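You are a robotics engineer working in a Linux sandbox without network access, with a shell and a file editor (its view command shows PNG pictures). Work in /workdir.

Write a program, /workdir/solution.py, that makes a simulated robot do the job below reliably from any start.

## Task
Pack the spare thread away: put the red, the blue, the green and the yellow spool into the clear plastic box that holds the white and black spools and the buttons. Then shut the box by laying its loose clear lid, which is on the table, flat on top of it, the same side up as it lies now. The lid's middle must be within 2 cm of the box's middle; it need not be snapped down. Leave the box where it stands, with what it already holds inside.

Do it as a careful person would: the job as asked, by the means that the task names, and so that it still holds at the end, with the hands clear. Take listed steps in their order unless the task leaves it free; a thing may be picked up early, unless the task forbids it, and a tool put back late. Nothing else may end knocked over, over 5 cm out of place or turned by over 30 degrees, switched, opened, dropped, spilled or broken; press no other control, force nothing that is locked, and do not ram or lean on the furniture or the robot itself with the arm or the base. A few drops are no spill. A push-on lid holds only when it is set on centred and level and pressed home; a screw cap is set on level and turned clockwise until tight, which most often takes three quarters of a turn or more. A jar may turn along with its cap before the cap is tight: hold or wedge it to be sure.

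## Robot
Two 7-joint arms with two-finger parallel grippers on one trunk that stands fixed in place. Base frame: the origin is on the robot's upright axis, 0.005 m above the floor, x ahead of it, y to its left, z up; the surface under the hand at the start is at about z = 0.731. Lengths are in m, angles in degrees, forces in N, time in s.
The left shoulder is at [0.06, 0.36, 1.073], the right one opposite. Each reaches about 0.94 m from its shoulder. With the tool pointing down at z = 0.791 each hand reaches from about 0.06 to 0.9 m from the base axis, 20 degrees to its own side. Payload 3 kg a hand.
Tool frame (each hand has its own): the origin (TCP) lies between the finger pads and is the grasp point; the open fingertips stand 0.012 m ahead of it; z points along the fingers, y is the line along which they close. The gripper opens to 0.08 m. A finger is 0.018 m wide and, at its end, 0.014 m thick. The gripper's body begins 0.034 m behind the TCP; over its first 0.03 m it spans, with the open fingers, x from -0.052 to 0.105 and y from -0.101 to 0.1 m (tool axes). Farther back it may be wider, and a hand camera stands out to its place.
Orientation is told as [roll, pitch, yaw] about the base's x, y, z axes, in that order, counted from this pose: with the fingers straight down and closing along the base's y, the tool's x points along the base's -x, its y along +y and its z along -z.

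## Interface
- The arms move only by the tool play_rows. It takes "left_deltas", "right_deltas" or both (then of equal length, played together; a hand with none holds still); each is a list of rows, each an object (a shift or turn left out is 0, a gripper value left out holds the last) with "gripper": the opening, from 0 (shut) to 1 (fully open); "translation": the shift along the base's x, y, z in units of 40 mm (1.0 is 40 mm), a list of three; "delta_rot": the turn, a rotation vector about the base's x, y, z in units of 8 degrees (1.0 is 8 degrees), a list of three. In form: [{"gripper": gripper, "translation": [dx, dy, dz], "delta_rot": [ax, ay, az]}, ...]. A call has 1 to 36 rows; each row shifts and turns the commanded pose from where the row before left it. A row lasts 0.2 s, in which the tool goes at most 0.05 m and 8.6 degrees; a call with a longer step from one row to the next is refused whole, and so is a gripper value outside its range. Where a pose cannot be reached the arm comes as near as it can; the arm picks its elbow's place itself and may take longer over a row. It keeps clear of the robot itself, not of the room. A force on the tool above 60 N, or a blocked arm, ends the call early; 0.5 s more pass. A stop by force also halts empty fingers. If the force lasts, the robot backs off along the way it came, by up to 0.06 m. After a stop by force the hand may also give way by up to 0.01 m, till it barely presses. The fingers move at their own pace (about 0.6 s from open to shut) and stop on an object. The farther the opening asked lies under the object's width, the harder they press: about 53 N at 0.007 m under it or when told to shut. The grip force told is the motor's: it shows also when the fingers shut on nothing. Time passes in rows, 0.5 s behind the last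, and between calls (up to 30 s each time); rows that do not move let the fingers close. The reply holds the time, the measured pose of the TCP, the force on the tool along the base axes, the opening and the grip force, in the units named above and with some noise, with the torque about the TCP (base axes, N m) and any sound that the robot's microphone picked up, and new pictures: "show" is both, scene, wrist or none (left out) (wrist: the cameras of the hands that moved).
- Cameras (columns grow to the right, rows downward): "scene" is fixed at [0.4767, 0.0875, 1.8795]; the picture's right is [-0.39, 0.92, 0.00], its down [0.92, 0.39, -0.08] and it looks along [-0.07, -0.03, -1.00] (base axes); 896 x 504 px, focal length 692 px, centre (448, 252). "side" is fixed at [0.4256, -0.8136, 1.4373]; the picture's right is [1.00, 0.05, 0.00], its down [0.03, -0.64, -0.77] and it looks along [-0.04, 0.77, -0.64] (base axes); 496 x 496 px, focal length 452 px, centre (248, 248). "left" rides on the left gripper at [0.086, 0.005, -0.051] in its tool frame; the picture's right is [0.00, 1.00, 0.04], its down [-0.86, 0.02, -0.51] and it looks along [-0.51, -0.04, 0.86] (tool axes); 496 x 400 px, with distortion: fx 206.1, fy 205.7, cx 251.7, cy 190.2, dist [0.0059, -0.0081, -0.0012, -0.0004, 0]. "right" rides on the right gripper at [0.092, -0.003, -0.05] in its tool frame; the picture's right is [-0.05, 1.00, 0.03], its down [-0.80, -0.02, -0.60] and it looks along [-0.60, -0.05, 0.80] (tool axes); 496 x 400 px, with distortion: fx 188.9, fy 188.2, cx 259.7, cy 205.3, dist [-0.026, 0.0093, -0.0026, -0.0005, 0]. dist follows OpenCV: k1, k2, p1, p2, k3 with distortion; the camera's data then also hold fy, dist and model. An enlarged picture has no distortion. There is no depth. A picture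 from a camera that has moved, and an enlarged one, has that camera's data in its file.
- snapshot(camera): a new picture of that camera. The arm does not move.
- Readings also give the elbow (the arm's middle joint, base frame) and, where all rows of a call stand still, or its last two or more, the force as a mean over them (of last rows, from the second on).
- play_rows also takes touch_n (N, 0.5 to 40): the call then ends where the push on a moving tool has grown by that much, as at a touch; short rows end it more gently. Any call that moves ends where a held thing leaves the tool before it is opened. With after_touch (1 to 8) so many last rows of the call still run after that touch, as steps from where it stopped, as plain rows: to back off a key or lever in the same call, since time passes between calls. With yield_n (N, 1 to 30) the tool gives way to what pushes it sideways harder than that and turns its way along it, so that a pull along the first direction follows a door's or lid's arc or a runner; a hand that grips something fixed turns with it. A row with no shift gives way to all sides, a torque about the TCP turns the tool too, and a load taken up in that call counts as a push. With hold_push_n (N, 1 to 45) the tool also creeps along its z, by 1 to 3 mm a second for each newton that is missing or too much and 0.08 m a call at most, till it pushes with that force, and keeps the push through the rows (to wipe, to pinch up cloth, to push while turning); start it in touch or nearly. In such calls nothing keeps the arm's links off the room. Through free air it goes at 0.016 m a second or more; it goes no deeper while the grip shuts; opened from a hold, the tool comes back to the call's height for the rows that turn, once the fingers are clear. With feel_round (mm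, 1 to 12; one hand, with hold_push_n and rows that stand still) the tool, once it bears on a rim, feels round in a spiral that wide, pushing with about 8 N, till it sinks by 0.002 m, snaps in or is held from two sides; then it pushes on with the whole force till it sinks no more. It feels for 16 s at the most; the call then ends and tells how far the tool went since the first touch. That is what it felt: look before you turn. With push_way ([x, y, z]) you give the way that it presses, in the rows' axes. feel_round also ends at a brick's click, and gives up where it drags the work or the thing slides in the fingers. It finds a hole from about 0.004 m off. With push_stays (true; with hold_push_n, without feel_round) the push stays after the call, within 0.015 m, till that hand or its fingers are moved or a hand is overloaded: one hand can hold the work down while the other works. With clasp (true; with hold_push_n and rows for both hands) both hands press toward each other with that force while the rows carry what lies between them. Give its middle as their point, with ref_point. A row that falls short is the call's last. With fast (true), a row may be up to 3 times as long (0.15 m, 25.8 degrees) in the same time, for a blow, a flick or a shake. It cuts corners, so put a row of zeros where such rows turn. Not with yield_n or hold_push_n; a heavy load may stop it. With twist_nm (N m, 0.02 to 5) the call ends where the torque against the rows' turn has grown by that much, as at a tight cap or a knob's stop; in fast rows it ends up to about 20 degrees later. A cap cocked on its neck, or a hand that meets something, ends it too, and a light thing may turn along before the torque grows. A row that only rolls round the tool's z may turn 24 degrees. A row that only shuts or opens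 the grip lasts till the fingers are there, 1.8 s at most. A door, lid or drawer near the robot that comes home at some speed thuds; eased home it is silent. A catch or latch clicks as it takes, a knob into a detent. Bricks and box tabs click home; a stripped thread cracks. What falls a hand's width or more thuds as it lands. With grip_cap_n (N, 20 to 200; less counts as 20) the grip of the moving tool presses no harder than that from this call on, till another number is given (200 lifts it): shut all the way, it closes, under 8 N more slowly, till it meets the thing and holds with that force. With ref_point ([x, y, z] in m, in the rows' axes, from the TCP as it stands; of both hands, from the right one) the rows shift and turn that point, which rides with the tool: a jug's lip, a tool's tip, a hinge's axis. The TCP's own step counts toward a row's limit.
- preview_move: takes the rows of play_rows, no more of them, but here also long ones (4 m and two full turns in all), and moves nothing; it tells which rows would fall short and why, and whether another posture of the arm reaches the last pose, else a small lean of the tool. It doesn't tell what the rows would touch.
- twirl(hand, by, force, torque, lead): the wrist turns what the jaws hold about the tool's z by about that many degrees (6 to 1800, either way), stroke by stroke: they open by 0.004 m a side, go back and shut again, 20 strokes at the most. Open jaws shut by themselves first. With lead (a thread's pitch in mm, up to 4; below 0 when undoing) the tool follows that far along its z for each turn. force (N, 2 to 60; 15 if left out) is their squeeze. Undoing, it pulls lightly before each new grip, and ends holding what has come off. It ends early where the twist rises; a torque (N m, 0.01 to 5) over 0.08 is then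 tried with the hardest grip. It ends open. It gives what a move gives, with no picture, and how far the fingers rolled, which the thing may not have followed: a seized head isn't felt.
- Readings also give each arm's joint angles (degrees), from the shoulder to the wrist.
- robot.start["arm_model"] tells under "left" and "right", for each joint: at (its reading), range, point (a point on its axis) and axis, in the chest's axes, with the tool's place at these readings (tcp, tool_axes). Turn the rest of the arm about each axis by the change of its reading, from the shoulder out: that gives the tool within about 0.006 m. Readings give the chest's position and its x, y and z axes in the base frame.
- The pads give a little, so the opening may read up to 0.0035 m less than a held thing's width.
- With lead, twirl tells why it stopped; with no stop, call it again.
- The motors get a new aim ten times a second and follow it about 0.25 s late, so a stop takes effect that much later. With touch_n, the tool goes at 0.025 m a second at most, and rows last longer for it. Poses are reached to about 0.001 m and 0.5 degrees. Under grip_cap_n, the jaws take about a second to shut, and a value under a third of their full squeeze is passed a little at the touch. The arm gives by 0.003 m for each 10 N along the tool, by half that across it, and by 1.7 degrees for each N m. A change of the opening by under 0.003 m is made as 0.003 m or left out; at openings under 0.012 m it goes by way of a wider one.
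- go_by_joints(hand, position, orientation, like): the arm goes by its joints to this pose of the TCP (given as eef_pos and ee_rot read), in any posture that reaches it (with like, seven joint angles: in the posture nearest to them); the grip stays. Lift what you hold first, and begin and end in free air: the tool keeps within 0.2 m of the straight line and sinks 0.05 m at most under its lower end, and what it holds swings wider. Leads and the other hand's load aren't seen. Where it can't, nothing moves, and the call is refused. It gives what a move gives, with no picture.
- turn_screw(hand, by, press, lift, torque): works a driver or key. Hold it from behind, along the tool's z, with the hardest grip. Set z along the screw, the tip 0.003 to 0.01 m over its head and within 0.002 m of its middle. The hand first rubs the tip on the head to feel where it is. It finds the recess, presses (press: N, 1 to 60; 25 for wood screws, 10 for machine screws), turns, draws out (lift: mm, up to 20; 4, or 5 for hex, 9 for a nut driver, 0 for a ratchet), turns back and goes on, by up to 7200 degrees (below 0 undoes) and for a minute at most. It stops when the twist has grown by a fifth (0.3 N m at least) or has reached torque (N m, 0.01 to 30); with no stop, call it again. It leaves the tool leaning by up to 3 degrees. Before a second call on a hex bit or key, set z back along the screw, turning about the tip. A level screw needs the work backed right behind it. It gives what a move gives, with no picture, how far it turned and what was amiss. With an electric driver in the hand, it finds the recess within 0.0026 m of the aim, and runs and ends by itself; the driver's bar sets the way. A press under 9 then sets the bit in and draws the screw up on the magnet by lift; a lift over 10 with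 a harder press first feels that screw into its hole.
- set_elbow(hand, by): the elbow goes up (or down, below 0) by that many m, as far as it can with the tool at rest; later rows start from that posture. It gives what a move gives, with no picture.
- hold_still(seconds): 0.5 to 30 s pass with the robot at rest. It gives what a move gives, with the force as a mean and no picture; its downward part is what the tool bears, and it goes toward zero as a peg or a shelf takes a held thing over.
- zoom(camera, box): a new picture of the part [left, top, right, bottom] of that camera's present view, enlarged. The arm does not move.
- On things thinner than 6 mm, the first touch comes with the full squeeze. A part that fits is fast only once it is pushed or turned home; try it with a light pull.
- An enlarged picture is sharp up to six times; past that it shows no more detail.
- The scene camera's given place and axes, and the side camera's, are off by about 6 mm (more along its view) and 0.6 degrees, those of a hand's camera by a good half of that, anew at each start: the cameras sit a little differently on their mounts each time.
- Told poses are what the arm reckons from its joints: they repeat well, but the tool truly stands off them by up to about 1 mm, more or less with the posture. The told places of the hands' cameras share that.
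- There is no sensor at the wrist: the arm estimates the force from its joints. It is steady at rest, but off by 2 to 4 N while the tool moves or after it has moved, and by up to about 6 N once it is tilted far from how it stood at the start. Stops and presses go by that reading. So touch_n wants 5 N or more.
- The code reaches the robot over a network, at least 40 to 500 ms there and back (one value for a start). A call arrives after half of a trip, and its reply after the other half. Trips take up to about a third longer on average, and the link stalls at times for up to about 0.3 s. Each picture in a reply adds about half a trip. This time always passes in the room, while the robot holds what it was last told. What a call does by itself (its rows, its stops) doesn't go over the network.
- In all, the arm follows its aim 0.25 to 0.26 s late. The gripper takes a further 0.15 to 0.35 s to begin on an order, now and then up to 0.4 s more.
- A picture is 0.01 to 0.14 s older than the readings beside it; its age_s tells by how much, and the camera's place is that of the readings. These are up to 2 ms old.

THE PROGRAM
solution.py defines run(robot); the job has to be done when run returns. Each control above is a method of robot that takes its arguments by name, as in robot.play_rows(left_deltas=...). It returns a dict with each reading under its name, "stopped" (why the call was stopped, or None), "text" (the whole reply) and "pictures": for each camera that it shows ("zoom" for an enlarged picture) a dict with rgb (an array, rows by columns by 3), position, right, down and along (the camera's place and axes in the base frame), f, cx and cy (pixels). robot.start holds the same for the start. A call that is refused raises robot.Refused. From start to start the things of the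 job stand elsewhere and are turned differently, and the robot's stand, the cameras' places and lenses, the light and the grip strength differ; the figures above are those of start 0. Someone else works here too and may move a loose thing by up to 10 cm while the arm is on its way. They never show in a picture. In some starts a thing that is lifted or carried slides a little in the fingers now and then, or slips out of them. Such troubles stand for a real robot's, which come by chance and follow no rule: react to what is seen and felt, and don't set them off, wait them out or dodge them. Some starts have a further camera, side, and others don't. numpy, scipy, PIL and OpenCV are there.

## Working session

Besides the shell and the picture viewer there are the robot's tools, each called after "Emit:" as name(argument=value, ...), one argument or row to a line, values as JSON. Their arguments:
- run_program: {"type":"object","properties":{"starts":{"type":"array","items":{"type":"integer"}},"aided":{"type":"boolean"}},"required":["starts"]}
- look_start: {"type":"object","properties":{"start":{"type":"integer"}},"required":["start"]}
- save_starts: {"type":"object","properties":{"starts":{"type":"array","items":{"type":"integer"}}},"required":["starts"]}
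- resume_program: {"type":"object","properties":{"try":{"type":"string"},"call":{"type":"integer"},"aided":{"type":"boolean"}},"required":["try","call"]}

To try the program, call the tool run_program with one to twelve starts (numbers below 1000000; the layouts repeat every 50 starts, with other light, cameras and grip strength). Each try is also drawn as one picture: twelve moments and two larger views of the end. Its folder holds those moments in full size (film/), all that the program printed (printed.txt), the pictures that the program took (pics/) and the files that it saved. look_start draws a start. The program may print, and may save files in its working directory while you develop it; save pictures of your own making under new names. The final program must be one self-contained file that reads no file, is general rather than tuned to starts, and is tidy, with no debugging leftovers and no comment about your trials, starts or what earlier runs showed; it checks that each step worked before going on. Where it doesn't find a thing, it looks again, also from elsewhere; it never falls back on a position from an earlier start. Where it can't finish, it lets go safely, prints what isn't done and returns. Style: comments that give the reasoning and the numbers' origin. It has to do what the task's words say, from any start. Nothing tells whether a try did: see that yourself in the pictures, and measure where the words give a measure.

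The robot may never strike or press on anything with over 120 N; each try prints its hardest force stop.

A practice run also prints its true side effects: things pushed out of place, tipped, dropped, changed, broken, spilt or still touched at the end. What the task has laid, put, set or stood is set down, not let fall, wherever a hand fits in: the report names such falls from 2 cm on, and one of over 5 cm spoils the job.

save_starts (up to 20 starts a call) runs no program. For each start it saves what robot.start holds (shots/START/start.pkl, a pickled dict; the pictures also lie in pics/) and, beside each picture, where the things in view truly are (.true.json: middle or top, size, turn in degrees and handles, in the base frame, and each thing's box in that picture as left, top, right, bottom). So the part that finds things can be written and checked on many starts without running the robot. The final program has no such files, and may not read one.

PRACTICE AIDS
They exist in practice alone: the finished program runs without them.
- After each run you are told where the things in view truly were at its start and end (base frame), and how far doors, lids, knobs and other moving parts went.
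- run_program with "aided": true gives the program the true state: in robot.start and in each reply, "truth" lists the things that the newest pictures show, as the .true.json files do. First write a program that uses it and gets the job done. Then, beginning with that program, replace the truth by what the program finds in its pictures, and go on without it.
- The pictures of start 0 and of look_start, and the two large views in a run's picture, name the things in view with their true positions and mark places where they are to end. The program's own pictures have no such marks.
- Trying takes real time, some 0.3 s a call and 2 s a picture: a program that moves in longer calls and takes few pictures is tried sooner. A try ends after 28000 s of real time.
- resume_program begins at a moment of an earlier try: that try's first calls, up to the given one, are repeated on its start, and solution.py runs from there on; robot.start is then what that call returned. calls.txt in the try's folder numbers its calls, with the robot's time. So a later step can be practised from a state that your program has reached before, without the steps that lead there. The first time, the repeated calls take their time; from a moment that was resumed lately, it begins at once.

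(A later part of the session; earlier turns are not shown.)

```bash
cd /workdir && cat src/d_clear.py src/e_spools.py
```

```text
# ------------------------------------------------- the clear box and its lid

class Slab:
    """An upright rounded rectangle: the box or the lid. `yaw` is the direction of its long sides."""

    def __init__(self, shape, centre, yaw, size, foot):
        self.shape, self.centre, self.yaw, self.size, self.foot = shape, np.array(centre, float), yaw, size, foot
        self.half = size * np.array([0.5, 0.5 * shape.width])
        self.top = foot + size * shape.height

    def moved(self, centre, yaw=None, foot=None):
        return Slab(self.shape, centre, self.yaw if yaw is None else yaw, self.size,
                    self.foot if foot is None else foot)

    def is_at(self, other, within):
        """Whether the middles are that close, and the turn between the two moves no end farther either."""
        return max(length(self.centre - other.centre), abs(np.radians(self.yaw - other.yaw)) * self.half[0]) < within

    def distance(self, xy):
        """From the outline; below 0 inside."""
        return rectangle_distance(xy, self.centre, self.yaw, self.half)

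    def side(self, k, share, eye):
        """Points (`share` from -1 to 1) on the straight part of side k's silhouette as seen from `eye`,
        the outward normal, and whether that silhouette is the upper edge rather than the foot."""
        normal, along = turn2(self.yaw + 90 * k).T
        out, across = self.half[k % 2], self.half[1 - k % 2] - CORNER * self.size
        upper = (eye[:2] - self.centre) @ normal < out
        xy = self.centre + normal * out + np.outer(share * across, along)
        return at_height(xy, self.top - 0.001 if upper else self.foot + 0.001), at_height(normal, 0.0), upper


def rectangle_distance(xy, centre, yaw, half):
    over = np.abs((np.asarray(xy) - centre) @ turn2(yaw)) - half
    return length(np.maximum(over, 0)) + np.minimum(over.max(-1), 0)


def veil(rgb):
    """Grows with each sheet of clear plastic: it adds more blue than red on wood, and more of both on dark things."""
    logs = np.log(rgb + 8)
    return logs[..., 2] - 0.6 * logs[..., 0]


def unveiling(view, grid, z, before=None):
    """In the plane at height z: the way in which the veil thins, or the veil that was added since a view `before`.
    A sheet's edge takes about 0.008 a millimetre away; steeper edges count no more."""
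    rgb, covered = view.from_above(grid, z)
    added = veil(smooth(rgb, 0.7)) - (veil(smooth(before.from_above(grid, z)[0], 0.7)) if before else 0)
    slope = -np.stack(np.gradient(added, grid.cell), -1)
    return slope * (covered / np.maximum(length(slope), 8))[..., None]


def paling(view, grid, z):
    """The same for a search among clutter, from the wood's tint alone. Also gives where wood shows, and the grey."""
    rgb, covered = view.from_above(grid, z)
    wood = wood_colour(rgb[covered] if covered.any() else rgb)
    wooden = is_wood(smooth(rgb, 0.7), wood, 0.2, 0.14) & covered
    slope = np.stack(np.gradient(np.log(np.clip(saturation(smooth(rgb, 1.2), wood), 0.2, 2))), -1)
    # The plastic takes 20 to 40 % of the tint away over about three cells.
    slope *= (ndimage.binary_erosion(wooden, iterations=2) / np.maximum(length(slope), 0.05))[..., None]
    return slope, wooden, rgb.mean(-1)


def outline_match(slope, cell, half, yaw):
    """For each place, the mean outward slope along the straight parts of a rectangle round it."""
    r = int(length(half) / cell) + 1
    kernel = np.zeros((2 * r + 1, 2 * r + 1, 2), np.float32)
    for k, count in enumerate((60, 90, 60, 90)):
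        normal, along = turn2(yaw + 90 * k).T
        points = half[k % 2] * normal + np.outer(np.linspace(-0.83, 0.83, count) * half[1 - k % 2], along)
        np.add.at(kernel, tuple(np.round(points / cell).astype(int).T + r), normal / 300)
    return sum(cv2.filter2D(np.float32(slope[..., i]), -1, kernel[..., i], borderType=cv2.BORDER_CONSTANT)
               for i in (0, 1))


def best_outlines(slope, grid, shape, sizes, yaws, foot):
    """(match from 0 to 1, slab) for the slabs whose outline the slopes follow, the best first."""
    best, choice = np.zeros(grid.xy.shape[:2]), np.zeros(grid.xy.shape)
    for yaw, size in product(yaws, sizes):
        match = outline_match(slope, grid.cell, Slab(shape, (0, 0), yaw, size, foot).half, yaw)
        choice[match > best] = yaw, size
        best = np.maximum(best, match)
    while best.max() > 0.2:
        peak = np.unravel_index(best.argmax(), best.shape)
        yield best[peak], Slab(shape, grid.xy[peak], *choice[peak], foot)
        best[length(grid.xy - grid.xy[peak]) < 0.1] = 0


def clear_candidates(view, grid, shape, sizes, foot):
    """Where a wide view may show the box or the lid, as (slab, dark area inside it), the likeliest first.
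    Top and foot are matched together, which keeps the box's rim from being taken for its floor."""
    top = foot + shape.height * np.mean(sizes)
    slope, wooden, grey = paling(view, grid, top)
    slope = (slope + paling(view, grid, foot)[0]) / 2
    found = []
    for match, slab in islice(best_outlines(slope, grid, shape, sizes, range(0, 180, 4), foot), 5):
        inside = slab.distance(grid.xy) < -0.025
        dark = (grey[inside] < 0.55 * np.median(grey[inside])).sum() * grid.cell ** 2
        found.append((match * min(1, wooden[inside].mean() / 0.6), slab, dark))  # wood must show through
    return [entry[1:] for entry in sorted(found, key=itemgetter(0), reverse=True)]


def edge_near(view, points, normal):
    """The straight edge within 3.5 mm of a row of points: its ends, and its strength from 0 to 1.
    The box's walls may be paler or darker than the wood, so any colour step counts that is the same all along."""
    step = 0.0005
    offsets = np.arange(-15, 16) * step  # 8 more at either end for the filter
    pixels = view.pixel(points[:, None] + offsets[:, None] * normal).astype(np.float32)
    shown = view.shows(pixels).all(1)
    if shown.mean() < 0.3:
        return None, 0.0
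    strip = np.log(cv2.remap(view.rgb, pixels[shown], None, cv2.INTER_LINEAR) + 8) @ UNLIKE_GRAIN.T
    slope = ndimage.gaussian_filter(strip, (2, 1.6, 0), order=(0, 1, 0))
    slope = np.float32(slope / np.hypot(length(slope), 0.7)[..., None])  # a glint counts no more than a plain edge
    rows, columns = np.indices(slope.shape[:2], np.float32)
    tilt = np.linspace(-1, 1, len(rows), dtype=np.float32)[:, None]
    leans = np.arange(-4, 4.5, 0.5, dtype=np.float32)
    lines = length([cv2.remap(slope, columns + lean * tilt, rows, cv2.INTER_LINEAR).mean(0) for lean in leans])
    i, j = np.unravel_index(lines[:, 8:-8].argmax(), lines[:, 8:-8].shape)
    offset = offsets[j + 8] + step * (np.clip(vertex(*lines[i, j + 7:j + 10]), -1, 1) + leans[i] * np.array([-1, 1]))
    return points[shown][[0, -1]] + np.outer(offset, normal), float(lines[i, j + 8])


def fit_slab(slab, views):
    """Fit a slab that is known to about 3 mm to its edges in the views."""
    edges = []
    for view, k in product(views, range(4)):
        points, normal, upper = slab.side(k, np.linspace(-1, 1, 120), view.place)
        ends, strength = edge_near(view, points, normal)
        if strength > 0.2:
            # The box's foot is rounded, so its silhouette there is only a hint.
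            edges.append((view, k, view.pixel(ends), strength * (1 if upper or slab.shape is LID else 0.2)))

    def varied(mm):
        return Slab(slab.shape, slab.centre + mm[:2] / 1000, slab.yaw + mm[2] / 2, slab.size + mm[3] / 1000, slab.foot)

    def misses(mm):
        result = [0.01 * mm]  # what no edge tells stays as it was
        for view, k, pixels, weight in edges:
            (point,), normal, _ = varied(mm).side(k, np.zeros(1), view.place)
            result.append(1000 * weight * (view.on_plane(pixels, point[2]) - point[:2]) @ normal[:2])
        return np.concatenate(result)

    return varied(least_squares(misses, np.zeros(4), loss="soft_l1", f_scale=0.4).x)


def clear_thing_near(guess, views, sizes):
    """The box or the lid, measured in close views from above that were aimed at a guess, or None.
    The search goes by the level sheet, the box's floor or the lid's top, which is paler than the wood in any light."""
    grid = Grid(guess.centre, 0.16, 0.0015)
    slope = np.mean([unveiling(view, grid, guess.foot if guess.shape is BOX else guess.top) for view in views], 0)
    found = best_outlines(slope, grid, guess.shape, sizes, guess.yaw + np.arange(-9, 10, 1.5), guess.foot)
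    match, slab = next(found, (0, None))
    return fit_slab(slab, views) if match > 0.72 else None


def lid_around(guess, views, before=(None, None)):
    """The lid within about 0.1 m of a guess, turned any way, or None. Given the same views from `before`
    it came there, only what has changed counts, so that the box's rim can't be taken for it."""
    grid = Grid(guess.centre, 0.2, 0.002)
    level = guess.top - 0.003  # seen aslant, the outline is partly that of the skirt's lower edge
    slope = np.mean([unveiling(view, grid, level, earlier) for view, earlier in zip(views, before)], 0)
    found = best_outlines(slope, grid, LID, [guess.size], guess.yaw + np.arange(-90, 90, 2), guess.foot)
    match, lid = next(found, (0, None))
    return lid if match > 0.55 else None

# ------------------------------------------------------------------ spools

# `axis` is the direction in which a spool lies, or None when it stands. White and black have the colour None.
Spool = namedtuple("Spool", "colour xy axis")


def colour_masks(rgb, wood):
    """Where each thread's colour shows. The wood's known tint takes the camera's colour cast out."""
    true = tint(rgb) - tint(wood) + WOOD_TINT
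    hue = np.degrees(np.arctan2(true[..., 1], true[..., 0]))
    return {name: ((hue - first) % 360 < span) & (length(true) > least) for name, (first, span, least) in THREADS.items()}


def standing_spools(view, grid, top, radius):
    """Even discs with a dark hole in the middle, in the plane of the spools' tops."""
    rgb, covered = view.from_above(grid, top)
    if covered.mean() < 0.02:
        return []
    rgb = smooth(rgb, 0.8)
    logs = np.moveaxis(np.log(rgb + 8), -1, 0)
    grey = logs.max(0)
    masks = colour_masks(rgb, wood_colour(rgb[covered]))
    pit = smooth(grey, 5) - smooth(grey, 2)
    found = []
    for xy in grid.xy[(pit > 0.08) & (pit == ndimage.maximum_filter(pit, 9)) & ndimage.minimum_filter(covered, 19)]:
        patch = Grid(xy, 0.4 * radius, 0.0005).xy
        shade = grid.read(grey, patch)
        xy = patch[shade <= (shade.min() + np.percentile(shade, 80)) / 2].mean(0)
        hole, face = xy + 0.12 * radius * ring(6), xy + 0.6 * radius * ring(16)
        depth = grid.read(grey, face).min() - grid.read(grey, hole).max() - 0.5 * np.ptp(grid.read(grey, face))
        if depth < 0.2:
            continue
        # Behind a spool's top its colour ends. Round a knot in the wood or a chip on a board it goes on.
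        behind = xy + 1.4 * radius * ring(24)[ring(24) @ (xy - view.place[:2]) >= 0]
        step = np.max([np.abs(grid.read(log, behind) - grid.read(log, face).mean()) for log in logs], 0)
        # Seen aslant the top pales, but then the side shows, between the top and the foot.
        foot = view.on_plane(view.pixel(at_height(xy, top - 4 * radius)), top)
        parts = [face] + [foot + 0.4 * radius * ring(16)] * bool(length(foot - xy) > 2.2 * radius)
        colour = next((name for part in parts for name, mask in masks.items() if grid.read(mask, part).mean() > 0.6), None)
        # The white top can merge with a glare, but its hole is far darker than a knot.
        if grid.read(masks[colour], behind).mean() < 0.35 if colour else np.median(step) > 0.14 or depth > 0.7:
            found.append(Spool(colour, xy, None))
    return found


def lying_spools(view, grid, table, radius):
    """Patches of a thread's colour with a spool's outline: twice as long as wide. Tool handles are thinner."""
    rgb, covered = view.from_above(grid, table + radius)
    if covered.mean() < 0.02:
        return []
    around = Grid((0, 0), 3 * radius, grid.cell).xy
    angles, kernels = range(0, 180, 5), []
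    for angle in angles:
        distance = rectangle_distance(around, 0, angle, [2 * radius, radius]) / radius
        inside = (distance < -0.1) * np.abs(around @ turn2(angle)[:, 1])  # most weight on the flanks
        outside = (distance > 0.05) & (distance < 0.6)
        kernels.append(inside / inside.sum() - outside / outside.sum())
    found = []
    for name, mask in colour_masks(rgb, wood_colour(rgb[covered])).items():
        match = np.array([cv2.filter2D(mask.astype(np.float32), -1, kernel) for kernel in kernels])
        best = match.max(0) * ndimage.minimum_filter(covered, len(around))
        while best.max() > 0.62:
            i, j = np.unravel_index(best.argmax(), best.shape)
            found.append(Spool(name, grid.xy[i, j], angles[match[:, i, j].argmax()]))
            best[length(grid.xy - grid.xy[i, j]) < 3 * radius] = 0
    return found


def spools_in(view, centre, reach, table, height):
    """The spools within `reach` of a place. Seen aslant, a standing spool has a lying one's outline too."""
    standing = standing_spools(view, Grid(centre, reach, 0.001), table + height, SPOOL_RADIUS * height)
    lying = lying_spools(view, Grid(centre, reach, 0.002), table, SPOOL_RADIUS * height)
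    return standing + [spool for spool in lying if not near(spool, standing, height)]


def near(spool, others, within):
    """Those of the others that have its colour and are at its place."""
    return [other for other in others if other.colour == spool.colour and length(other.xy - spool.xy) < within]


def same_lie(a, b):
    """Whether two sightings agree well enough for a grip planned on one to suit the other."""
    if a.axis is None or b.axis is None:
        return a.axis is b.axis and length(a.xy - b.xy) < 0.007
    return abs((a.axis - b.axis + 90) % 180 - 90) <= 15 and length(a.xy - b.xy) < 0.009


def meeting_height(views, first, second, z):
    """The height, near z, at which two views' rays to the same spools' holes meet."""
    levels = z + np.linspace(-0.005, 0.005, 21)
    found = []
    for pair in [(a, b) for a in first for b in near(a, second, 0.005) if a.axis is None and b.axis is None]:
        a, b = (np.array([view.on_plane(view.pixel(at_height(spool.xy, z)), level) for level in levels])
                for view, spool in zip(views, pair))
        found.append(levels[length(a - b).argmin()])
    return np.median(found or [z])


def litter_in(slab, views, margin):
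    """The points inside the box or the lid that no view shows bare, and their share of all points there.
    Glare and shadows move with the camera; buttons don't."""
    grid = Grid(slab.centre, 0.14, 0.002)
    litter = inside = slab.distance(grid.xy) < -margin
    for view in views:
        rgb = smooth(view.from_above(grid, slab.foot + BOX_FLOOR)[0], 0.7)
        bare = cv2.medianBlur(rgb.astype(np.uint8), 25).astype(np.float32)  # over 5 cm; a button is 2 cm across
        contrast = np.abs(np.log((rgb + 8) / (bare + 8))).max(-1) + length(tint(rgb) - tint(bare))
        litter = litter & (contrast > 0.1)  # three times that of the wood's grain
    litter = ndimage.binary_opening(litter, iterations=2)
    return grid.xy[litter], litter.sum() / inside.sum()
```

```bash
cd /workdir && cat src/f_arms.py src/g_plan.py
```

```text
# -------------------------------------------------------------------- arms

Pose = namedtuple("Pose", "place axes")


class Trouble(Exception):
    """A step didn't work. The job looks again and makes a new attempt."""


def shifted(pose, by):
    return Pose(pose.place + by, pose.axes)


def at_level(pose, z):
    return Pose(at_height(pose.place, z), pose.axes)


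def posture(hand, pose):
    """The distance from shoulder to wrist and the last joint's angle that a pose takes.
    By the arm model the wrist is 0.207 m behind the TCP and 0.088 m beside the tool's axis."""
    x, y, z = (pose.place - SHOULDER[hand]) @ pose.axes
    return np.hypot(z - 0.207, np.hypot(x, y) - 0.088), (SIDE[hand] * np.degrees(np.arctan2(-y, -x)) + 225) % 360 - 225


def strain(hand, pose):
    """How far a pose is out of easy reach, in metres; a degree counts as a millimetre. By the arm model the
    wrist gets 0.21 to 0.72 m from the shoulder, and the last joint turns 164 degrees either side of -45.
    The hand also has to pass the other shoulder; each of the two takes about 0.13 m."""
    stretch, roll = posture(hand, pose)
    crowding = 0.26 - length((pose.place - SHOULDER[OTHER[hand]])[:2])
    return max(0, 0.23 - stretch, stretch - 0.69, crowding) + max(0, abs(roll + 45) - 140) / 1000


def awkwardness(hand, pose):
    """From 0 in the middle of the arm's range to about 1 at its ends."""
    stretch, roll = posture(hand, pose)
    return ((stretch - 0.47) / 0.23) ** 2 + ((roll + 45) / 140) ** 2


class Arms:
    """Moves and pictures. Rows count from the commanded pose, so that pose is kept here as `aim`."""

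    def __init__(self, robot):
        self.robot, self.state = robot, robot.start
        self.aim = {hand: self.pose(hand) for hand in HANDS}
        self.start_pose = dict(self.aim)
        self.mounts = {camera: np.zeros(6) for camera in ("scene",) + HANDS}
        self.free_air = 0.0  # the level above which the hands meet nothing; set once the table is known
        self.unreached = []  # (hand, pose) that the robot couldn't take

    def pose(self, hand):
        return Pose(np.array(self.state[hand + "_eef_pos"]), turn("xyz", self.state[hand + "_ee_rot"]) @ DOWN)

    def force(self, hand):
        return np.array(self.state[hand + "_force"])

    def gap(self, hand):
        return self.state[hand + "_finger_gap"]

    def rest(self):
        self.state = self.robot.hold_still(seconds=0.5)

    def fingers(self, hand, opening):
        self.state = self.robot.play_rows(**{hand + "_deltas": [{"gripper": float(min(1, opening / OPEN))}]},
                                          grip_cap_n=GRIP_FORCE)

    def play(self, goals, step, angle, **options):
        """Go straight to the goals by at most `step` metres and `angle` degrees a row. Tells whether it got there."""
        ways = {hand: (goal.place - self.aim[hand].place,
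                       Rotation.from_matrix(goal.axes @ self.aim[hand].axes.T).as_rotvec(degrees=True))
                for hand, goal in goals.items()}
        count = 1 + int(max(max(length(shift) / step, length(spin) / angle) for shift, spin in ways.values()))
        rows = {hand + "_deltas": {"translation": (shift / count / 0.04).tolist(), "delta_rot": (spin / count / 8).tolist()}
                for hand, (shift, spin) in ways.items()}
        for done in range(0, count, 36):
            self.state = self.robot.play_rows(**{key: [row] * min(36, count - done) for key, row in rows.items()}, **options)
            short = [(hand, goal) for hand, goal in goals.items() if f"{hand} hand out of reach" in self.state["text"]]
            self.unreached += short
            if self.state["stopped"] or short:
                self.aim.update({hand: self.pose(hand) for hand in goals})
                if short:
                    raise Trouble("a pose was out of reach")
                return False
        self.aim.update(goals)
        return True

    def move(self, goals, step=0.03, angle=7):
        if not self.play(goals, step, angle):
            raise Trouble(f"a move was stopped: {self.state['stopped']}")

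    def feel(self, hand, goal, step=0.001):
        """Creep down to the goal or to a touch, and tell how far over the goal it ended. 6 N is just over the force
        estimate's error, so a stop that comes far too early may be noise, and it goes on once more."""
        for _ in range(2):
            if self.play({hand: goal}, step, 2, touch_n=6) or self.pose(hand).place[2] < goal.place[2] + 0.007:
                break
        return self.pose(hand).place[2] - goal.place[2]

    def rise(self):
        """Both hands go up together: when they hold the lid, one forearm may be over the other hand."""
        low = {hand: at_level(pose, self.free_air) for hand, pose in self.aim.items()
               if pose.place[2] < self.free_air - 0.01}
        if low:
            self.move(low)

    def fly(self, hand, goal):
        """Up, across and down. Going by joints puts the elbow up again, from where long rows let it drift."""
        if length(goal.place - self.aim[hand].place) < 0.001 and np.allclose(goal.axes, self.aim[hand].axes):
            return
        self.rise()
        above = at_level(goal, max(goal.place[2], self.free_air))
        x, y, _ = above.place - SHOULDER[hand]
        elbow_up = [-SIDE[hand] * np.degrees(np.arctan2(y, x)), 10, 0, 130, 0, 45, posture(hand, above)[1]]
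        try:
            self.state = self.robot.go_by_joints(
                hand=hand, position=above.place.tolist(), like=[float(angle) for angle in elbow_up],
                orientation=Rotation.from_matrix(above.axes @ DOWN).as_euler("xyz", degrees=True).tolist())
        except self.robot.Refused as refusal:
            self.unreached.append((hand, goal))
            raise Trouble(f"the {hand} arm can't get there ({refusal})") from None
        self.aim[hand] = self.pose(hand) if self.state["stopped"] else above
        if self.state["stopped"]:
            raise Trouble(f"a move was stopped: {self.state['stopped']}")
        if above.place[2] > goal.place[2]:
            self.move({hand: goal})

    def park(self, *hands):
        """Beside the trunk: out of the scene camera's way and the other arm's."""
        parked = {hand: Pose(np.array([0.22, SIDE[hand] * 0.68, 1.15]), DOWN) for hand in HANDS}
        for hand in hands:
            try:
                self.fly(hand, parked[hand])
            except Trouble:  # the other arm may have to make way first
                self.fly(OTHER[hand], parked[OTHER[hand]])
                self.fly(hand, parked[hand])

    def look(self, camera, centre=None, radius=None):
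        """A new picture, enlarged round a level circle if one is given. Zoom's pictures have no distortion."""
        first = self.robot.start["pictures"][camera]
        size = np.array(first["rgb"].shape[1::-1])
        box = np.r_[0, 0, size]
        if camera in HANDS:
            self.rest()  # a picture is a little older than the pose told with it
        if centre is not None:
            circle = centre + at_height(radius * ring(16), 0.0)
            if camera in HANDS:  # the camera's data are those of the start, so carry the circle back there
                now, then = self.pose(camera), self.start_pose[camera]
                circle = (circle - now.place) @ now.axes @ then.axes.T + then.place
            pixels = View(first, self.mounts[camera]).pixel(circle)
            box = np.r_[np.clip(pixels.min(0), 0, size - 40), np.clip(pixels.max(0), 40, size)]
        return View(self.robot.zoom(camera=camera, box=[int(v) for v in box])["pictures"]["zoom"], self.mounts[camera])


def viewing_pose(target, height, yaw, pitch):
    """The hand's pose that aims its camera at a target from `height` above. The camera sits at
    (0.09, 0, -0.05) on the tool; the fingers leave its view free round a line 18 degrees in from the tool's z."""
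    axes = tool_axes(yaw, pitch)
    camera = target + turn("z", yaw) @ [-height * np.tan(np.radians(18 - pitch)), 0, height]
    return Pose(camera - axes @ [0.09, 0, -0.05], axes)


# ---------------------------------------------------------------- planning

# The underside of the gripper's body and of its camera, in the tool frame, from the robot's description.
BODY_POINTS = np.array([(x, y, -0.034) for x in np.linspace(-0.05, 0.05, 5) for y in np.linspace(-0.1, 0.1, 11)]
                       + [(x, y, z) for x, z in ((0.08, -0.034), (0.105, -0.034), (0.125, -0.06)) for y in (-0.03, 0, 0.03)])


def finger_points(opening):
    """The fingers' outline in the tool frame: 14 mm thick at the tips and twice that at the body."""
    return np.array([(x, side * (opening / 2 + share * thick), z)
                     for z, thick in ((0.012, 0.014), (-0.007, 0.019), (-0.034, 0.028))
                     for x in (-0.01, 0.01) for side in (-1, 1) for share in (0, 0.5, 1)])


def edge_pose(lid, k, out, lean=2):
    """Both open fingertips `out` from side k of the lid and level with its foot, with the camera outward.
    Leaning out a little, the fingers meet the lid low down, with their very tips."""
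    direction = lid.yaw + 90 * k
    axes = tool_axes(direction + 180, -lean)
    contact = at_height(lid.centre + turn2(direction)[:, 0] * (lid.half[k % 2] + out), lid.foot)
    return Pose(contact - axes @ [-0.009, 0, 0.012], axes)


def clasp_poses(lid, out):
    """The lid is wider than a gripper opens, so it is carried between the two hands, by its short sides."""
    return {"left": edge_pose(lid, 0, out), "right": edge_pose(lid, 2, out)}


class Room:
    """What is known of the table and the things on it, and where the hands fit among them."""

    def __init__(self, unreached):
        self.unreached = unreached
        self.table = self.box = self.spool_height = None
        self.inside, self.outside = [], []  # spools
        self.litter = np.zeros((0, 2))  # points of the box's floor that aren't bare

    def missing(self):
        return [colour for colour in THREADS if not any(spool.colour == colour for spool in self.inside)]

    def strain(self, hand, pose):
        """The arm model leaves out the robot's own bulk, so poses like those that it couldn't take count as well."""
        alike = [other for other_hand, other in self.unreached if other_hand == hand
                 and length((other.place - pose.place)[:2]) < 0.035 and np.allclose(other.axes, pose.axes, atol=0.35)]
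        return strain(hand, pose) + 0.03 * len(alike)

    def from_spool(self, spool, xy):
        radius = SPOOL_RADIUS * self.spool_height
        if spool.axis is None:
            return length(xy - spool.xy) - radius
        return rectangle_distance(xy, spool.xy, spool.axis, [self.spool_height / 2, radius])

    def clearance(self, pose, opening, spools=()):
        """The hand's distance from box, spools and table. Heights are the better known, so they count threefold."""
        points = np.r_[BODY_POINTS, finger_points(opening)] @ pose.axes.T + pose.place
        xy, z = points[:, :2], points[:, 2]
        gaps = [np.maximum(self.box.distance(xy), 3 * (z - self.box.top)), 3 * (z[:len(BODY_POINTS)] - self.table)]
        gaps += [np.maximum(self.from_spool(spool, xy), 3 * (z - self.table - self.spool_height)) for spool in spools]
        return min(gap.min() for gap in gaps)

    def grips(self, spool):
        """The ways to take a spool, as (pose, width). The gripper's body doesn't fit into the box,
        so a spool is taken high up: then it reaches the floor before the body reaches the rim."""
        radius = SPOOL_RADIUS * self.spool_height
        if spool.axis is None:
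            levels = np.maximum(self.box.top - np.array([0.035, 0.030]), self.table + self.spool_height - 0.012)
            return [(Pose(at_height(spool.xy, z), tool_axes(yaw)), 2 * radius) for z in levels for yaw in range(0, 360, 5)]
        turns = [(tool_axes(spool.axis + 90 * k, pitch), k % 2) for k in range(4) for pitch in (0, 20, 35)]
        return [(Pose(at_height(spool.xy, self.table + radius) - 0.006 * axes[:, 2], axes),
                 self.spool_height if by_ends else 2 * radius) for axes, by_ends in turns]

    def best_grip(self, spool):
        """(hand, pose, width): room counts first, up to 12 mm; then an upright, deep and narrow grip in easy reach."""
        others = [other for other in self.outside if other.colour != spool.colour]

        def merit(hand, pose, width):
            beyond = posture(hand, Pose(at_height(self.box.centre, self.box.top), DOWN))[0] - 0.62
            return (min(self.clearance(pose, width + 0.022, others), 0.012) - self.strain(hand, pose) - max(beyond, 0)
                    - 0.002 * awkwardness(hand, pose) - 0.2 * pose.place[2] - 0.05 * width - 0.02 * pose.axes[2, 2])

        return max(((hand, *grip) for hand in HANDS for grip in self.grips(spool)), key=lambda choice: merit(*choice))

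    def best_spot(self, hand, grip, radius, opening):
        """The pose that sets a held spool down in the box with the most room round it and the opening fingers."""
        spots = Grid(self.box.centre, 0.13, 0.003).xy.reshape(-1, 2)
        spots = spots[self.box.distance(spots) < -radius]
        level = max(grip.place[2] + BOX_FLOOR, self.box.top - 0.031)  # the gripper's body stays over the rim
        # The walls and their rounding at the floor take 8 mm all round.
        own = np.min([-self.box.distance(spots) - 0.008] + [self.from_spool(s, spots) for s in self.inside], 0) - radius
        bare = length(spots[:, None] - self.litter).min(1, initial=1) - radius  # the fingers pass over buttons
        choices = []
        for degrees in range(-150, 151, 10):
            pose = Pose(at_height(self.box.centre, level), turn("z", degrees) @ grip.axes)
            if abs(posture(hand, pose)[1] - posture(hand, grip)[1]) > 140:
                continue  # the way there would cross the last joint's stop
            points = finger_points(opening)
            xy, tips = spots[:, None] + (points @ tool_axes(yaw_of(pose)).T)[:, :2], points[:, 2] > -0.01
            room = np.min([own, -self.box.distance(xy).max(1) - 0.004]
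                          + [self.from_spool(spool, xy[:, tips]).min(1) for spool in self.inside if spool.axis is None], 0)
            merit = (3 * np.minimum(room, 0.008) + np.minimum(room, bare + 0.003)  # knocking things matters most
                     - 3 * self.strain(hand, pose) - 0.002 * awkwardness(hand, pose) - 1e-5 * abs(degrees))
            choices.append((merit.max(), Pose(at_height(spots[merit.argmax()], pose.place[2]), tool_axes(yaw_of(pose)))))
        return max(choices, key=lambda choice: choice[0])[1]

    def fault(self, hand, pose):
        """By how much an open hand lacks room or reach there, or on its way down past the shoulder's level."""
        passing = at_level(pose, max(pose.place[2], SHOULDER[hand][2] - 0.207))
        return max(0.006 - self.clearance(pose, OPEN), 0) + max(self.strain(hand, pose), strain(hand, passing))

    def clasp_fault(self, lid):
        return sum(self.fault(hand, pose) for hand, pose in clasp_poses(lid, 0.014).items())

    def best_push(self, lid):
        """The first push, as (hand, from, to), of the shortest slide to a place where both hands get at the lid.
        None where no slide helps. Sideways the lid only goes away from the robot, as the table ends on its side."""
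        def push(at, axis, distance):
            if distance == 0:
                return 0, None
            way = at_height(turn2(lid.yaw)[:, axis], 0.0) * (distance + 0.016 * np.sign(distance))
            choices = []
            for hand, lean in product(HANDS, (2, -35)):  # leaning over the lid, a hand needs no room beside it
                start = edge_pose(at, axis + 2 * (distance > 0), 0.016, lean)
                fault = self.fault(hand, start) + self.fault(hand, shifted(start, way))
                choices.append((0.03 + abs(distance) + 20 * fault + 0.002 * awkwardness(hand, start),
                                (hand, start, shifted(start, way))))
            return min(choices, key=itemgetter(0))

        along, across = turn2(lid.yaw).T
        plans = []
        for sideways in np.sign(across[0]) * np.arange(7) / 100:
            halfway = lid.moved(lid.centre + sideways * across)
            first = push(lid, 1, sideways)
            for lengthways in np.arange(-16, 21) / 100:
                second = push(halfway, 0, lengthways)
                fault = self.clasp_fault(lid.moved(halfway.centre + lengthways * along))
                # Sideways counts more, because the table's clutter begins there.
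                plans.append((first[0] + second[0] + 2 * abs(sideways) + 20 * fault, first[1] or second[1]))
        return min(plans, key=itemgetter(0))[1]

    def centring_push(self, lid):
        """For a lid that lies askew on the box: the push, as (hand, from, to), on the side where it sticks out most."""
        seat = lid.moved(self.box.centre, self.box.yaw, self.box.top - 0.015)  # what sticks out may hang down
        corners = (lid.centre - seat.centre + (SIGNS * lid.half) @ turn2(lid.yaw).T) @ turn2(seat.yaw)
        out = np.r_[corners.max(0) - seat.half, -corners.min(0) - seat.half]
        start, end = (edge_pose(seat, out.argmax(), gap) for gap in (out.max() + 0.014, 0.003))
        return min(HANDS, key=lambda hand: strain(hand, start) + 1e-3 * awkwardness(hand, start)), start, end

    def lid_path(self, lid):
        """Twelve stations from over the lid's place to over the box. The lid may turn either way,
        and the way bows out from the robot as far as the right arm needs to pass its own shoulder."""
        def path(degrees, bow):
            return [lid.moved(lid.centre + t * (self.box.centre - lid.centre) + [bow * np.sin(np.pi * t ** 0.6), 0],
                              lid.yaw + t * degrees, self.box.top + 0.02) for t in np.linspace(0, 1, 12)]

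        def cost(degrees, bow):
            strains = [self.strain(hand, pose) for at in path(degrees, bow) for hand, pose in clasp_poses(at, 0).items()]
            return 10 * sum(strains) + abs(bow - max(0.45 - lid.centre[0], 0)) + abs(degrees - 25) / 1000

        least = (self.box.yaw - lid.yaw) % 180
        return path(*min(((degrees, bow) for degrees in (least, least - 180) for bow in np.arange(0, 0.17, 0.02)),
                         key=lambda choice: cost(*choice)))


def yaw_of(pose):
    return np.degrees(np.arctan2(-pose.axes[0, 1], pose.axes[1, 1]))
```

```bash
cd /workdir && cat src/h_job.py
```

```text
# --------------------------------------------------------------------- job

class Job:
    def __init__(self, robot):
        self.arms = Arms(robot)
        self.room = Room(self.arms.unreached)
        self.tried = []  # spools as they were seen before each attempt to take one
        self.open_box_views = []
        self.pushes = 0
        self.lid_was_lifted = False
        self.doubted_box = None  # the box as it was known when it didn't show under the carried lid

    # ------------------------------------------------------------- looking

    def survey(self):
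        """Find the table's height and the cameras' mounting errors from the wood's grain."""
        arms = self.arms
        arms.park(*HANDS)
        places = {hand: np.array([0.52, 0.31 * SIDE[hand]]) for hand in HANDS}
        scene, guesses = arms.look("scene"), []
        for hand in HANDS:  # from the height at which the hands park, as the table's isn't known yet
            arms.fly(hand, viewing_pose(at_height(places[hand], 0.8), 0.4, 0, 25))
            guesses.append(rough_table_height(scene, arms.look(hand), places[hand]))
        z = max(guesses, key=lambda guess: guess[1])[0]
        if not 0.62 < z < 0.92:
            raise Trouble("the table top wasn't made out")
        arms.free_air = z + 0.2
        arms.park(*HANDS)
        tiles = [arms.look("scene", np.array([0.52, y, z]), 0.2) for y in (0.36, 0, -0.36)]
        pairs = []
        for hand, own_tiles in zip(HANDS, (tiles[:2], tiles[1:])):
            # Turning the hand between pictures tells a mount's error from an error in the height.
            for yaw, pitch in ((0, 25), (50, 0), (-60, 20), (-125, 0)):
                arms.fly(hand, viewing_pose(at_height(places[hand], z), 0.33, SIDE[hand] * yaw, pitch))
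                view = arms.look(hand)
                pairs += [(view, tile, places[hand]) for tile in own_tiles]
            arms.park(hand)
        self.room.table, agreeing = calibrate(pairs, arms.mounts, z)
        if np.reshape(agreeing, (2, -1)).sum(1).min() < 40:
            for mount in arms.mounts.values():
                mount[:] = 0
            raise Trouble("the cameras don't agree on the table top")

    def overhead_views(self, hand, target, height, radius, offsets=(-0.045, 0.045)):
        """Pictures from straight above a place. Two that are a little apart have their glare in different spots."""
        self.arms.park(OTHER[hand])
        poses = [Pose(target + height * UP - axes @ [0.09, 0, -0.05], axes) for axes in (tool_axes(yaw, 30) for yaw in range(0, 360, 15))]
        pose = min(poses, key=lambda pose: awkwardness(hand, pose))
        views = []
        for offset in offsets:
            self.arms.fly(hand, shifted(pose, offset * pose.axes[:, 1]))
            views.append(self.arms.look(hand, target, radius))
        return views

    def lookouts(self, enlarged):
        """Views of the table as (view, middle, reach): the scene camera's first, then the hands'."""
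        places = [np.array([0.52, y, self.room.table]) for y in (0.36, 0, -0.36)]
        for place in places if enlarged else places[1:2]:
            self.arms.park(*HANDS)
            yield (self.arms.look("scene", place, 0.25), place, 0.3) if enlarged else (self.arms.look("scene"), place, (0.34, 0.75))
        for y in (0.4, 0.13, -0.13, -0.4):
            place = np.array([0.5, y, self.room.table])
            yield self.overhead_views("left" if y > 0 else "right", place, 0.42, 0.3, [0])[0], place, 0.33

    def box_views(self, box):
        return self.overhead_views("left", at_height(box.centre, box.top), 0.28, 0.18)

    def inspect_box(self, guess):
        """Measure the box and what it holds from above. Tells whether it is there, with spools in it."""
        room = self.room
        views = self.box_views(guess)
        box = clear_thing_near(guess, views, BOX_LENGTHS)
        if box is None:
            return False
        floor, height = room.table + BOX_FLOOR, room.spool_height or SPOOL_HEIGHT * box.size
        first, second = ([spool for spool in spools_in(view, box.centre, 0.16, floor, height) if box.distance(spool.xy) < -0.01]
                         for view in views)
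        inside = first + [spool for spool in second if not near(spool, first, 0.015)]
        if not inside:
            return False
        if room.spool_height is None:
            height = meeting_height(views, first, second, floor + height) - floor
        room.box, room.inside, room.spool_height, room.litter = box, inside, height, litter_in(box, views, 0.014)[0]
        self.open_box_views = views
        return True

    def find_box(self):
        for view, middle, reach in self.lookouts(enlarged=False):
            found = clear_candidates(view, Grid(middle, reach, 0.003), BOX, BOX_LENGTHS[1::2], self.room.table)
            # The black spool alone darkens 4 square centimetres; the empty lid has nothing dark in it.
            if any(self.inspect_box(slab) for slab, dark in found[:3] if dark > 2e-4):
                return
        raise Trouble("the box wasn't found")

    def note_spools(self, view, middle, reach):
        """Bring the list of spools that are still to be packed up to date, newest first. Gives those seen."""
        room = self.room
        seen = [spool for spool in spools_in(view, middle, reach, room.table, room.spool_height)
                if spool.colour in room.missing() and room.box.distance(spool.xy) > 0]
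        room.outside = seen + [spool for spool in room.outside if not near(spool, seen, 0.03)]
        return seen

    def next_spool(self):
        """A spool to pack. What merely looks like one fails the close look and so goes to the back of the queue."""
        def queue():
            return sorted(self.room.outside, key=lambda spool: (len(near(spool, self.tried, 0.02)), spool.axis is not None))

        def fresh():
            return {spool.colour for spool in queue() if len(near(spool, self.tried, 0.02)) < 2}

        if not any(spool.axis is None for spool in self.room.outside):
            for count, lookout in enumerate(self.lookouts(enlarged=True)):
                self.note_spools(*lookout)
                if count >= 1 and fresh():
                    break
        if not self.room.outside:
            raise Trouble("no spool was found")
        return queue()[0]

    # -------------------------------------------------------------- spools

    def reach_for(self, spool):
        """Bring open fingers to just over a spool, looking twice on the way down, as it may have been moved."""
        arms, room = self.arms, self.room
        for _ in range(4):
            hand, grip, width = room.best_grip(spool)
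            arms.park(OTHER[hand])
            arms.fly(hand, shifted(grip, 0.1 * UP))
            arms.fingers(hand, width + 0.022)
            for above in (0.1, 0.04):
                arms.move({hand: shifted(grip, above * UP)}, step=0.02)
                middle = at_height(spool.xy, room.table + room.spool_height / 2)
                seen = near(spool, self.note_spools(arms.look(hand, middle, 0.075), middle, 0.13), 0.13)
                if not seen:
                    raise Trouble(f"the {spool.colour} spool isn't where it was seen")
                before, spool = spool, min(seen, key=lambda other: length(other.xy - middle[:2]))
                if not same_lie(before, spool):
                    break
                grip = shifted(grip, at_height(spool.xy - before.xy, 0.0))
            else:
                arms.move({hand: shifted(grip, 0.035 * UP)})
                return spool, hand, grip, width
        raise Trouble(f"the {spool.colour} spool doesn't stay in place")

    def set_down(self, hand, pose):
        """Lower a spool till it stands. It may have slid down in the fingers, so the last 20 mm are felt."""
        arms = self.arms
        arms.move({hand: shifted(pose, 0.02 * UP)}, step=0.015)
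        arms.feel(hand, shifted(pose, -0.003 * UP))
        arms.fingers(hand, arms.gap(hand) + 0.010)
        arms.move({hand: shifted(arms.aim[hand], 0.04 * UP)}, step=0.008)

    def box_in_place(self, camera):
        """Whether a spool that stood in the box shows where it stood; if so, nobody has moved the box."""
        room = self.room
        top = room.table + BOX_FLOOR + room.spool_height
        view = self.arms.look(camera, at_height(room.box.centre, top), 0.13)
        seen = standing_spools(view, Grid(room.box.centre, 0.13, 0.001), top, SPOOL_RADIUS * room.spool_height)
        return any(length(spool.xy - known.xy) < 0.007 for spool in seen for known in room.inside)

    def pack(self, spool):
        arms, room = self.arms, self.room
        self.tried.append(spool)
        spool, hand, grip, width = self.reach_for(spool)
        radius = room.spool_height * (SPOOL_RADIUS if spool.axis is None else 0.53)
        if arms.feel(hand, grip) > 0.007:
            raise Trouble(f"the fingers met something on their way to the {spool.colour} spool")
        arms.move({hand: grip})
        arms.fingers(hand, 0)
        if abs(arms.gap(hand) - width) > 0.007:
            arms.fingers(hand, max(arms.gap(hand), width) + 0.015)
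            raise Trouble(f"the grip missed the {spool.colour} spool")
        spot = room.best_spot(hand, grip, radius, width + 0.010)
        carry = grip.place[2] + room.box.top - room.table + 0.02  # the spool's foot 2 cm over the rim
        try:
            arms.move({hand: at_level(grip, carry)}, step=0.02)
            arms.move({hand: at_level(spot, carry)})
            if not self.box_in_place(hand):
                self.find_box()
                spot = room.best_spot(hand, grip, radius, width + 0.010)
                arms.park(OTHER[hand])
                arms.fly(hand, at_level(spot, carry))
            if arms.gap(hand) < width / 2:
                raise Trouble(f"the {spool.colour} spool slipped out")
            self.set_down(hand, spot)
        except Trouble:
            if arms.gap(hand) > width / 2:  # still held: back to where it came from
                arms.park(OTHER[hand])
                arms.fly(hand, at_level(grip, carry))
                self.set_down(hand, grip)
            raise

    def pack_spools(self):
        room = self.room
        room.outside = []
        self.find_box()
        while room.missing():
            missing = len(room.missing())
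            spool = self.next_spool()
            self.pack(spool)
            if not self.inspect_box(room.box) or len(room.missing()) >= missing:
                raise Trouble(f"the {spool.colour} spool doesn't show in the box")
            room.outside = [other for other in room.outside if other.colour in room.missing()]

    # ----------------------------------------------------------------- lid

    def find_lid(self):
        room, size = self.room, LID_TO_BOX * self.room.box.size
        for view, middle, reach in self.lookouts(enlarged=False):
            found = clear_candidates(view, Grid(middle, reach, 0.003), LID, [size], room.table)
            for guess in [slab for slab, _ in found if room.box.distance(slab.centre) > 0.04][:3]:
                hand = "left" if guess.centre[1] > 0 else "right"
                views = self.overhead_views(hand, at_height(guess.centre, guess.top), 0.3, 0.18)
                lid = clear_thing_near(guess, views, size + 0.003 * np.arange(-2, 3))
                # A tray may have the same outline, but isn't bare. The margin leaves out what overhangs the table.
                if lid and litter_in(lid, views, 0.035)[1] < 0.25:
                    return lid.moved(lid.centre, lid.yaw % 180)
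        raise Trouble("the lid wasn't found")

    def touch_table(self, hand, pose):
        """Feel for the table beside the thin lid. Gives the shift with which the fingertips just graze it."""
        arms = self.arms
        arms.move({hand: shifted(pose, 0.013 * UP)}, step=0.01)
        above = arms.feel(hand, shifted(pose, -0.004 * UP), step=0.0005) - 0.004  # slowly, as nothing cushions it
        if above > 0.004:  # about half the lid's thickness
            raise Trouble("a finger came down on the lid or on something else")
        arms.move({hand: shifted(pose, above * UP)})
        return above * UP

    def push_lid(self, hand, start, end, on_table):
        arms = self.arms
        if self.pushes >= 6:  # two make room and two centre the lid; if more don't help, they may do harm
            raise Trouble("pushing doesn't bring the lid where it should be")
        arms.park(OTHER[hand])
        arms.fingers(hand, OPEN)
        arms.fly(hand, shifted(start, 0.04 * UP))
        self.pushes += 1
        level = self.touch_table(hand, start) + 0.001 * UP if on_table else arms.feel(hand, start) * UP
        back = 0.012 * (start.place - end.place) / length(start.place - end.place)
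        for pose in (start, end, shifted(end, back)):
            arms.move({hand: shifted(pose, level)}, step=0.006)

    def squeeze(self, lid, idle):
        """The force with which the hands press the lid between them."""
        push = {hand: (self.arms.force(hand) - idle[hand])[:2] @ turn2(lid.yaw)[:, 0] for hand in HANDS}
        return (push["left"] - push["right"]) / 2

    def reach_round(self, lid):
        """Set both hands down beside the lid, looking twice on the way, as it may have been moved.
        Gives each hand's shift to the table's true level."""
        arms, beside = self.arms, clasp_poses(lid, 0.014)
        for hand in reversed(HANDS):
            arms.fingers(hand, OPEN)
            arms.fly(hand, shifted(beside[hand], 0.19 * UP))
        for above in (0.14, 0.055):
            arms.move({hand: shifted(pose, above * UP) for hand, pose in beside.items()}, step=0.02)
            seen = lid_around(lid, [arms.look(hand, at_height(lid.centre, lid.top), 0.17) for hand in HANDS])
            if not (seen and seen.is_at(lid, 0.009)):
                raise Trouble("the lid isn't where it was seen")
        return {hand: self.touch_table(hand, pose) for hand, pose in beside.items()}

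    def check_box_under_lid(self):
        """The arms hide much of the box now. If the same doubt has proved wrong before, that was the reason."""
        box = self.room.box
        if not any(self.box_in_place(camera) for camera in self.arms.mounts):
            doubted, self.doubted_box = self.doubted_box, box
            if doubted is None or length(doubted.centre - box.centre) > 0.005:
                raise Trouble("the box doesn't show under the lid")

    def lay_lid(self, lid):
        arms, room = self.arms, self.room
        level = self.reach_round(lid)
        arms.rest()
        idle = {hand: arms.force(hand) for hand in HANDS}

        def hold(at, out, step):
            arms.move({hand: shifted(pose, level[hand]) for hand, pose in clasp_poses(at, out).items()}, step, 2)

        # The arms give by 1.5 mm for each 10 N, and the wrists by about as much again.
        for out in np.arange(-0.004, -0.0095, -0.001):
            hold(lid, out, 0.002)
            if self.squeeze(lid, idle) > CLASP_FORCE:
                break
        else:
            hold(lid, 0.014, 0.004)
            raise Trouble("the lid isn't between the hands")
        self.lid_was_lifted = True
        passed = [lid]
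        try:
            for at in room.lid_path(lid):
                hold(at, out, 0.007)
                passed.append(at)
                if self.squeeze(at, idle) < 0.4 * CLASP_FORCE:
                    raise Trouble("the lid slipped")
            self.check_box_under_lid()
        except Trouble:
            if self.squeeze(at, idle) > 4:  # more than the estimate's error, so still held: back the way it came
                for at in reversed(passed):
                    hold(at, out, 0.005)
                hold(lid, 0.016, 0.002)
            raise
        # The two arms don't give alike under the squeeze, so go by where they are.
        astray = np.mean([arms.pose(hand).place - arms.aim[hand].place for hand in HANDS], 0)
        # The hands part when the skirt has gone 2 mm over the rim, or rests on it.
        for above, gap in ((0.008, out), (-0.002, out), (-0.002, 0.016)):
            hold(at.moved(at.centre - astray[:2], foot=room.box.top + above), gap, 0.002)

    def close_box(self):
        """Look, take the next step that the lid needs, and look again."""
        room = self.room
        for _ in range(9):
            if self.lid_was_lifted:
                seat = Slab(LID, room.box.centre, room.box.yaw, LID_TO_BOX * room.box.size, room.box.top - 0.002)
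                lid = lid_around(seat, self.box_views(room.box), self.open_box_views)
                if lid and lid.is_at(seat, 0.013):  # leaves room for the measuring error within the task's 2 cm
                    return
                if lid:
                    self.push_lid(*room.centring_push(lid), on_table=False)
                    continue
                self.pack_spools()  # the lid didn't get there, so make sure of the box and what it holds
                self.lid_was_lifted = False
            lid = self.find_lid()
            push = room.best_push(lid)
            if push:
                self.push_lid(*push, on_table=True)
            else:
                self.lay_lid(lid)
        raise Trouble("the lid doesn't go where it should")


def run(robot):
    job = Job(robot)

    def attempt(step, times):
        for _ in range(times):
            try:
                step()
                return True
            except (Trouble, robot.Refused) as trouble:
                print("Looking again:", trouble)
        return False

    if not (attempt(job.survey, 3) and attempt(job.pack_spools, 10)):
        print(f"Not done: these spools aren't in the box: {', '.join(job.room.missing())}. The box is still open.")
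    elif not attempt(job.close_box, 5):
        print("Not done: the spools are in the box, but the lid isn't on it.")
    attempt(lambda: job.arms.park(*HANDS), 2)
```

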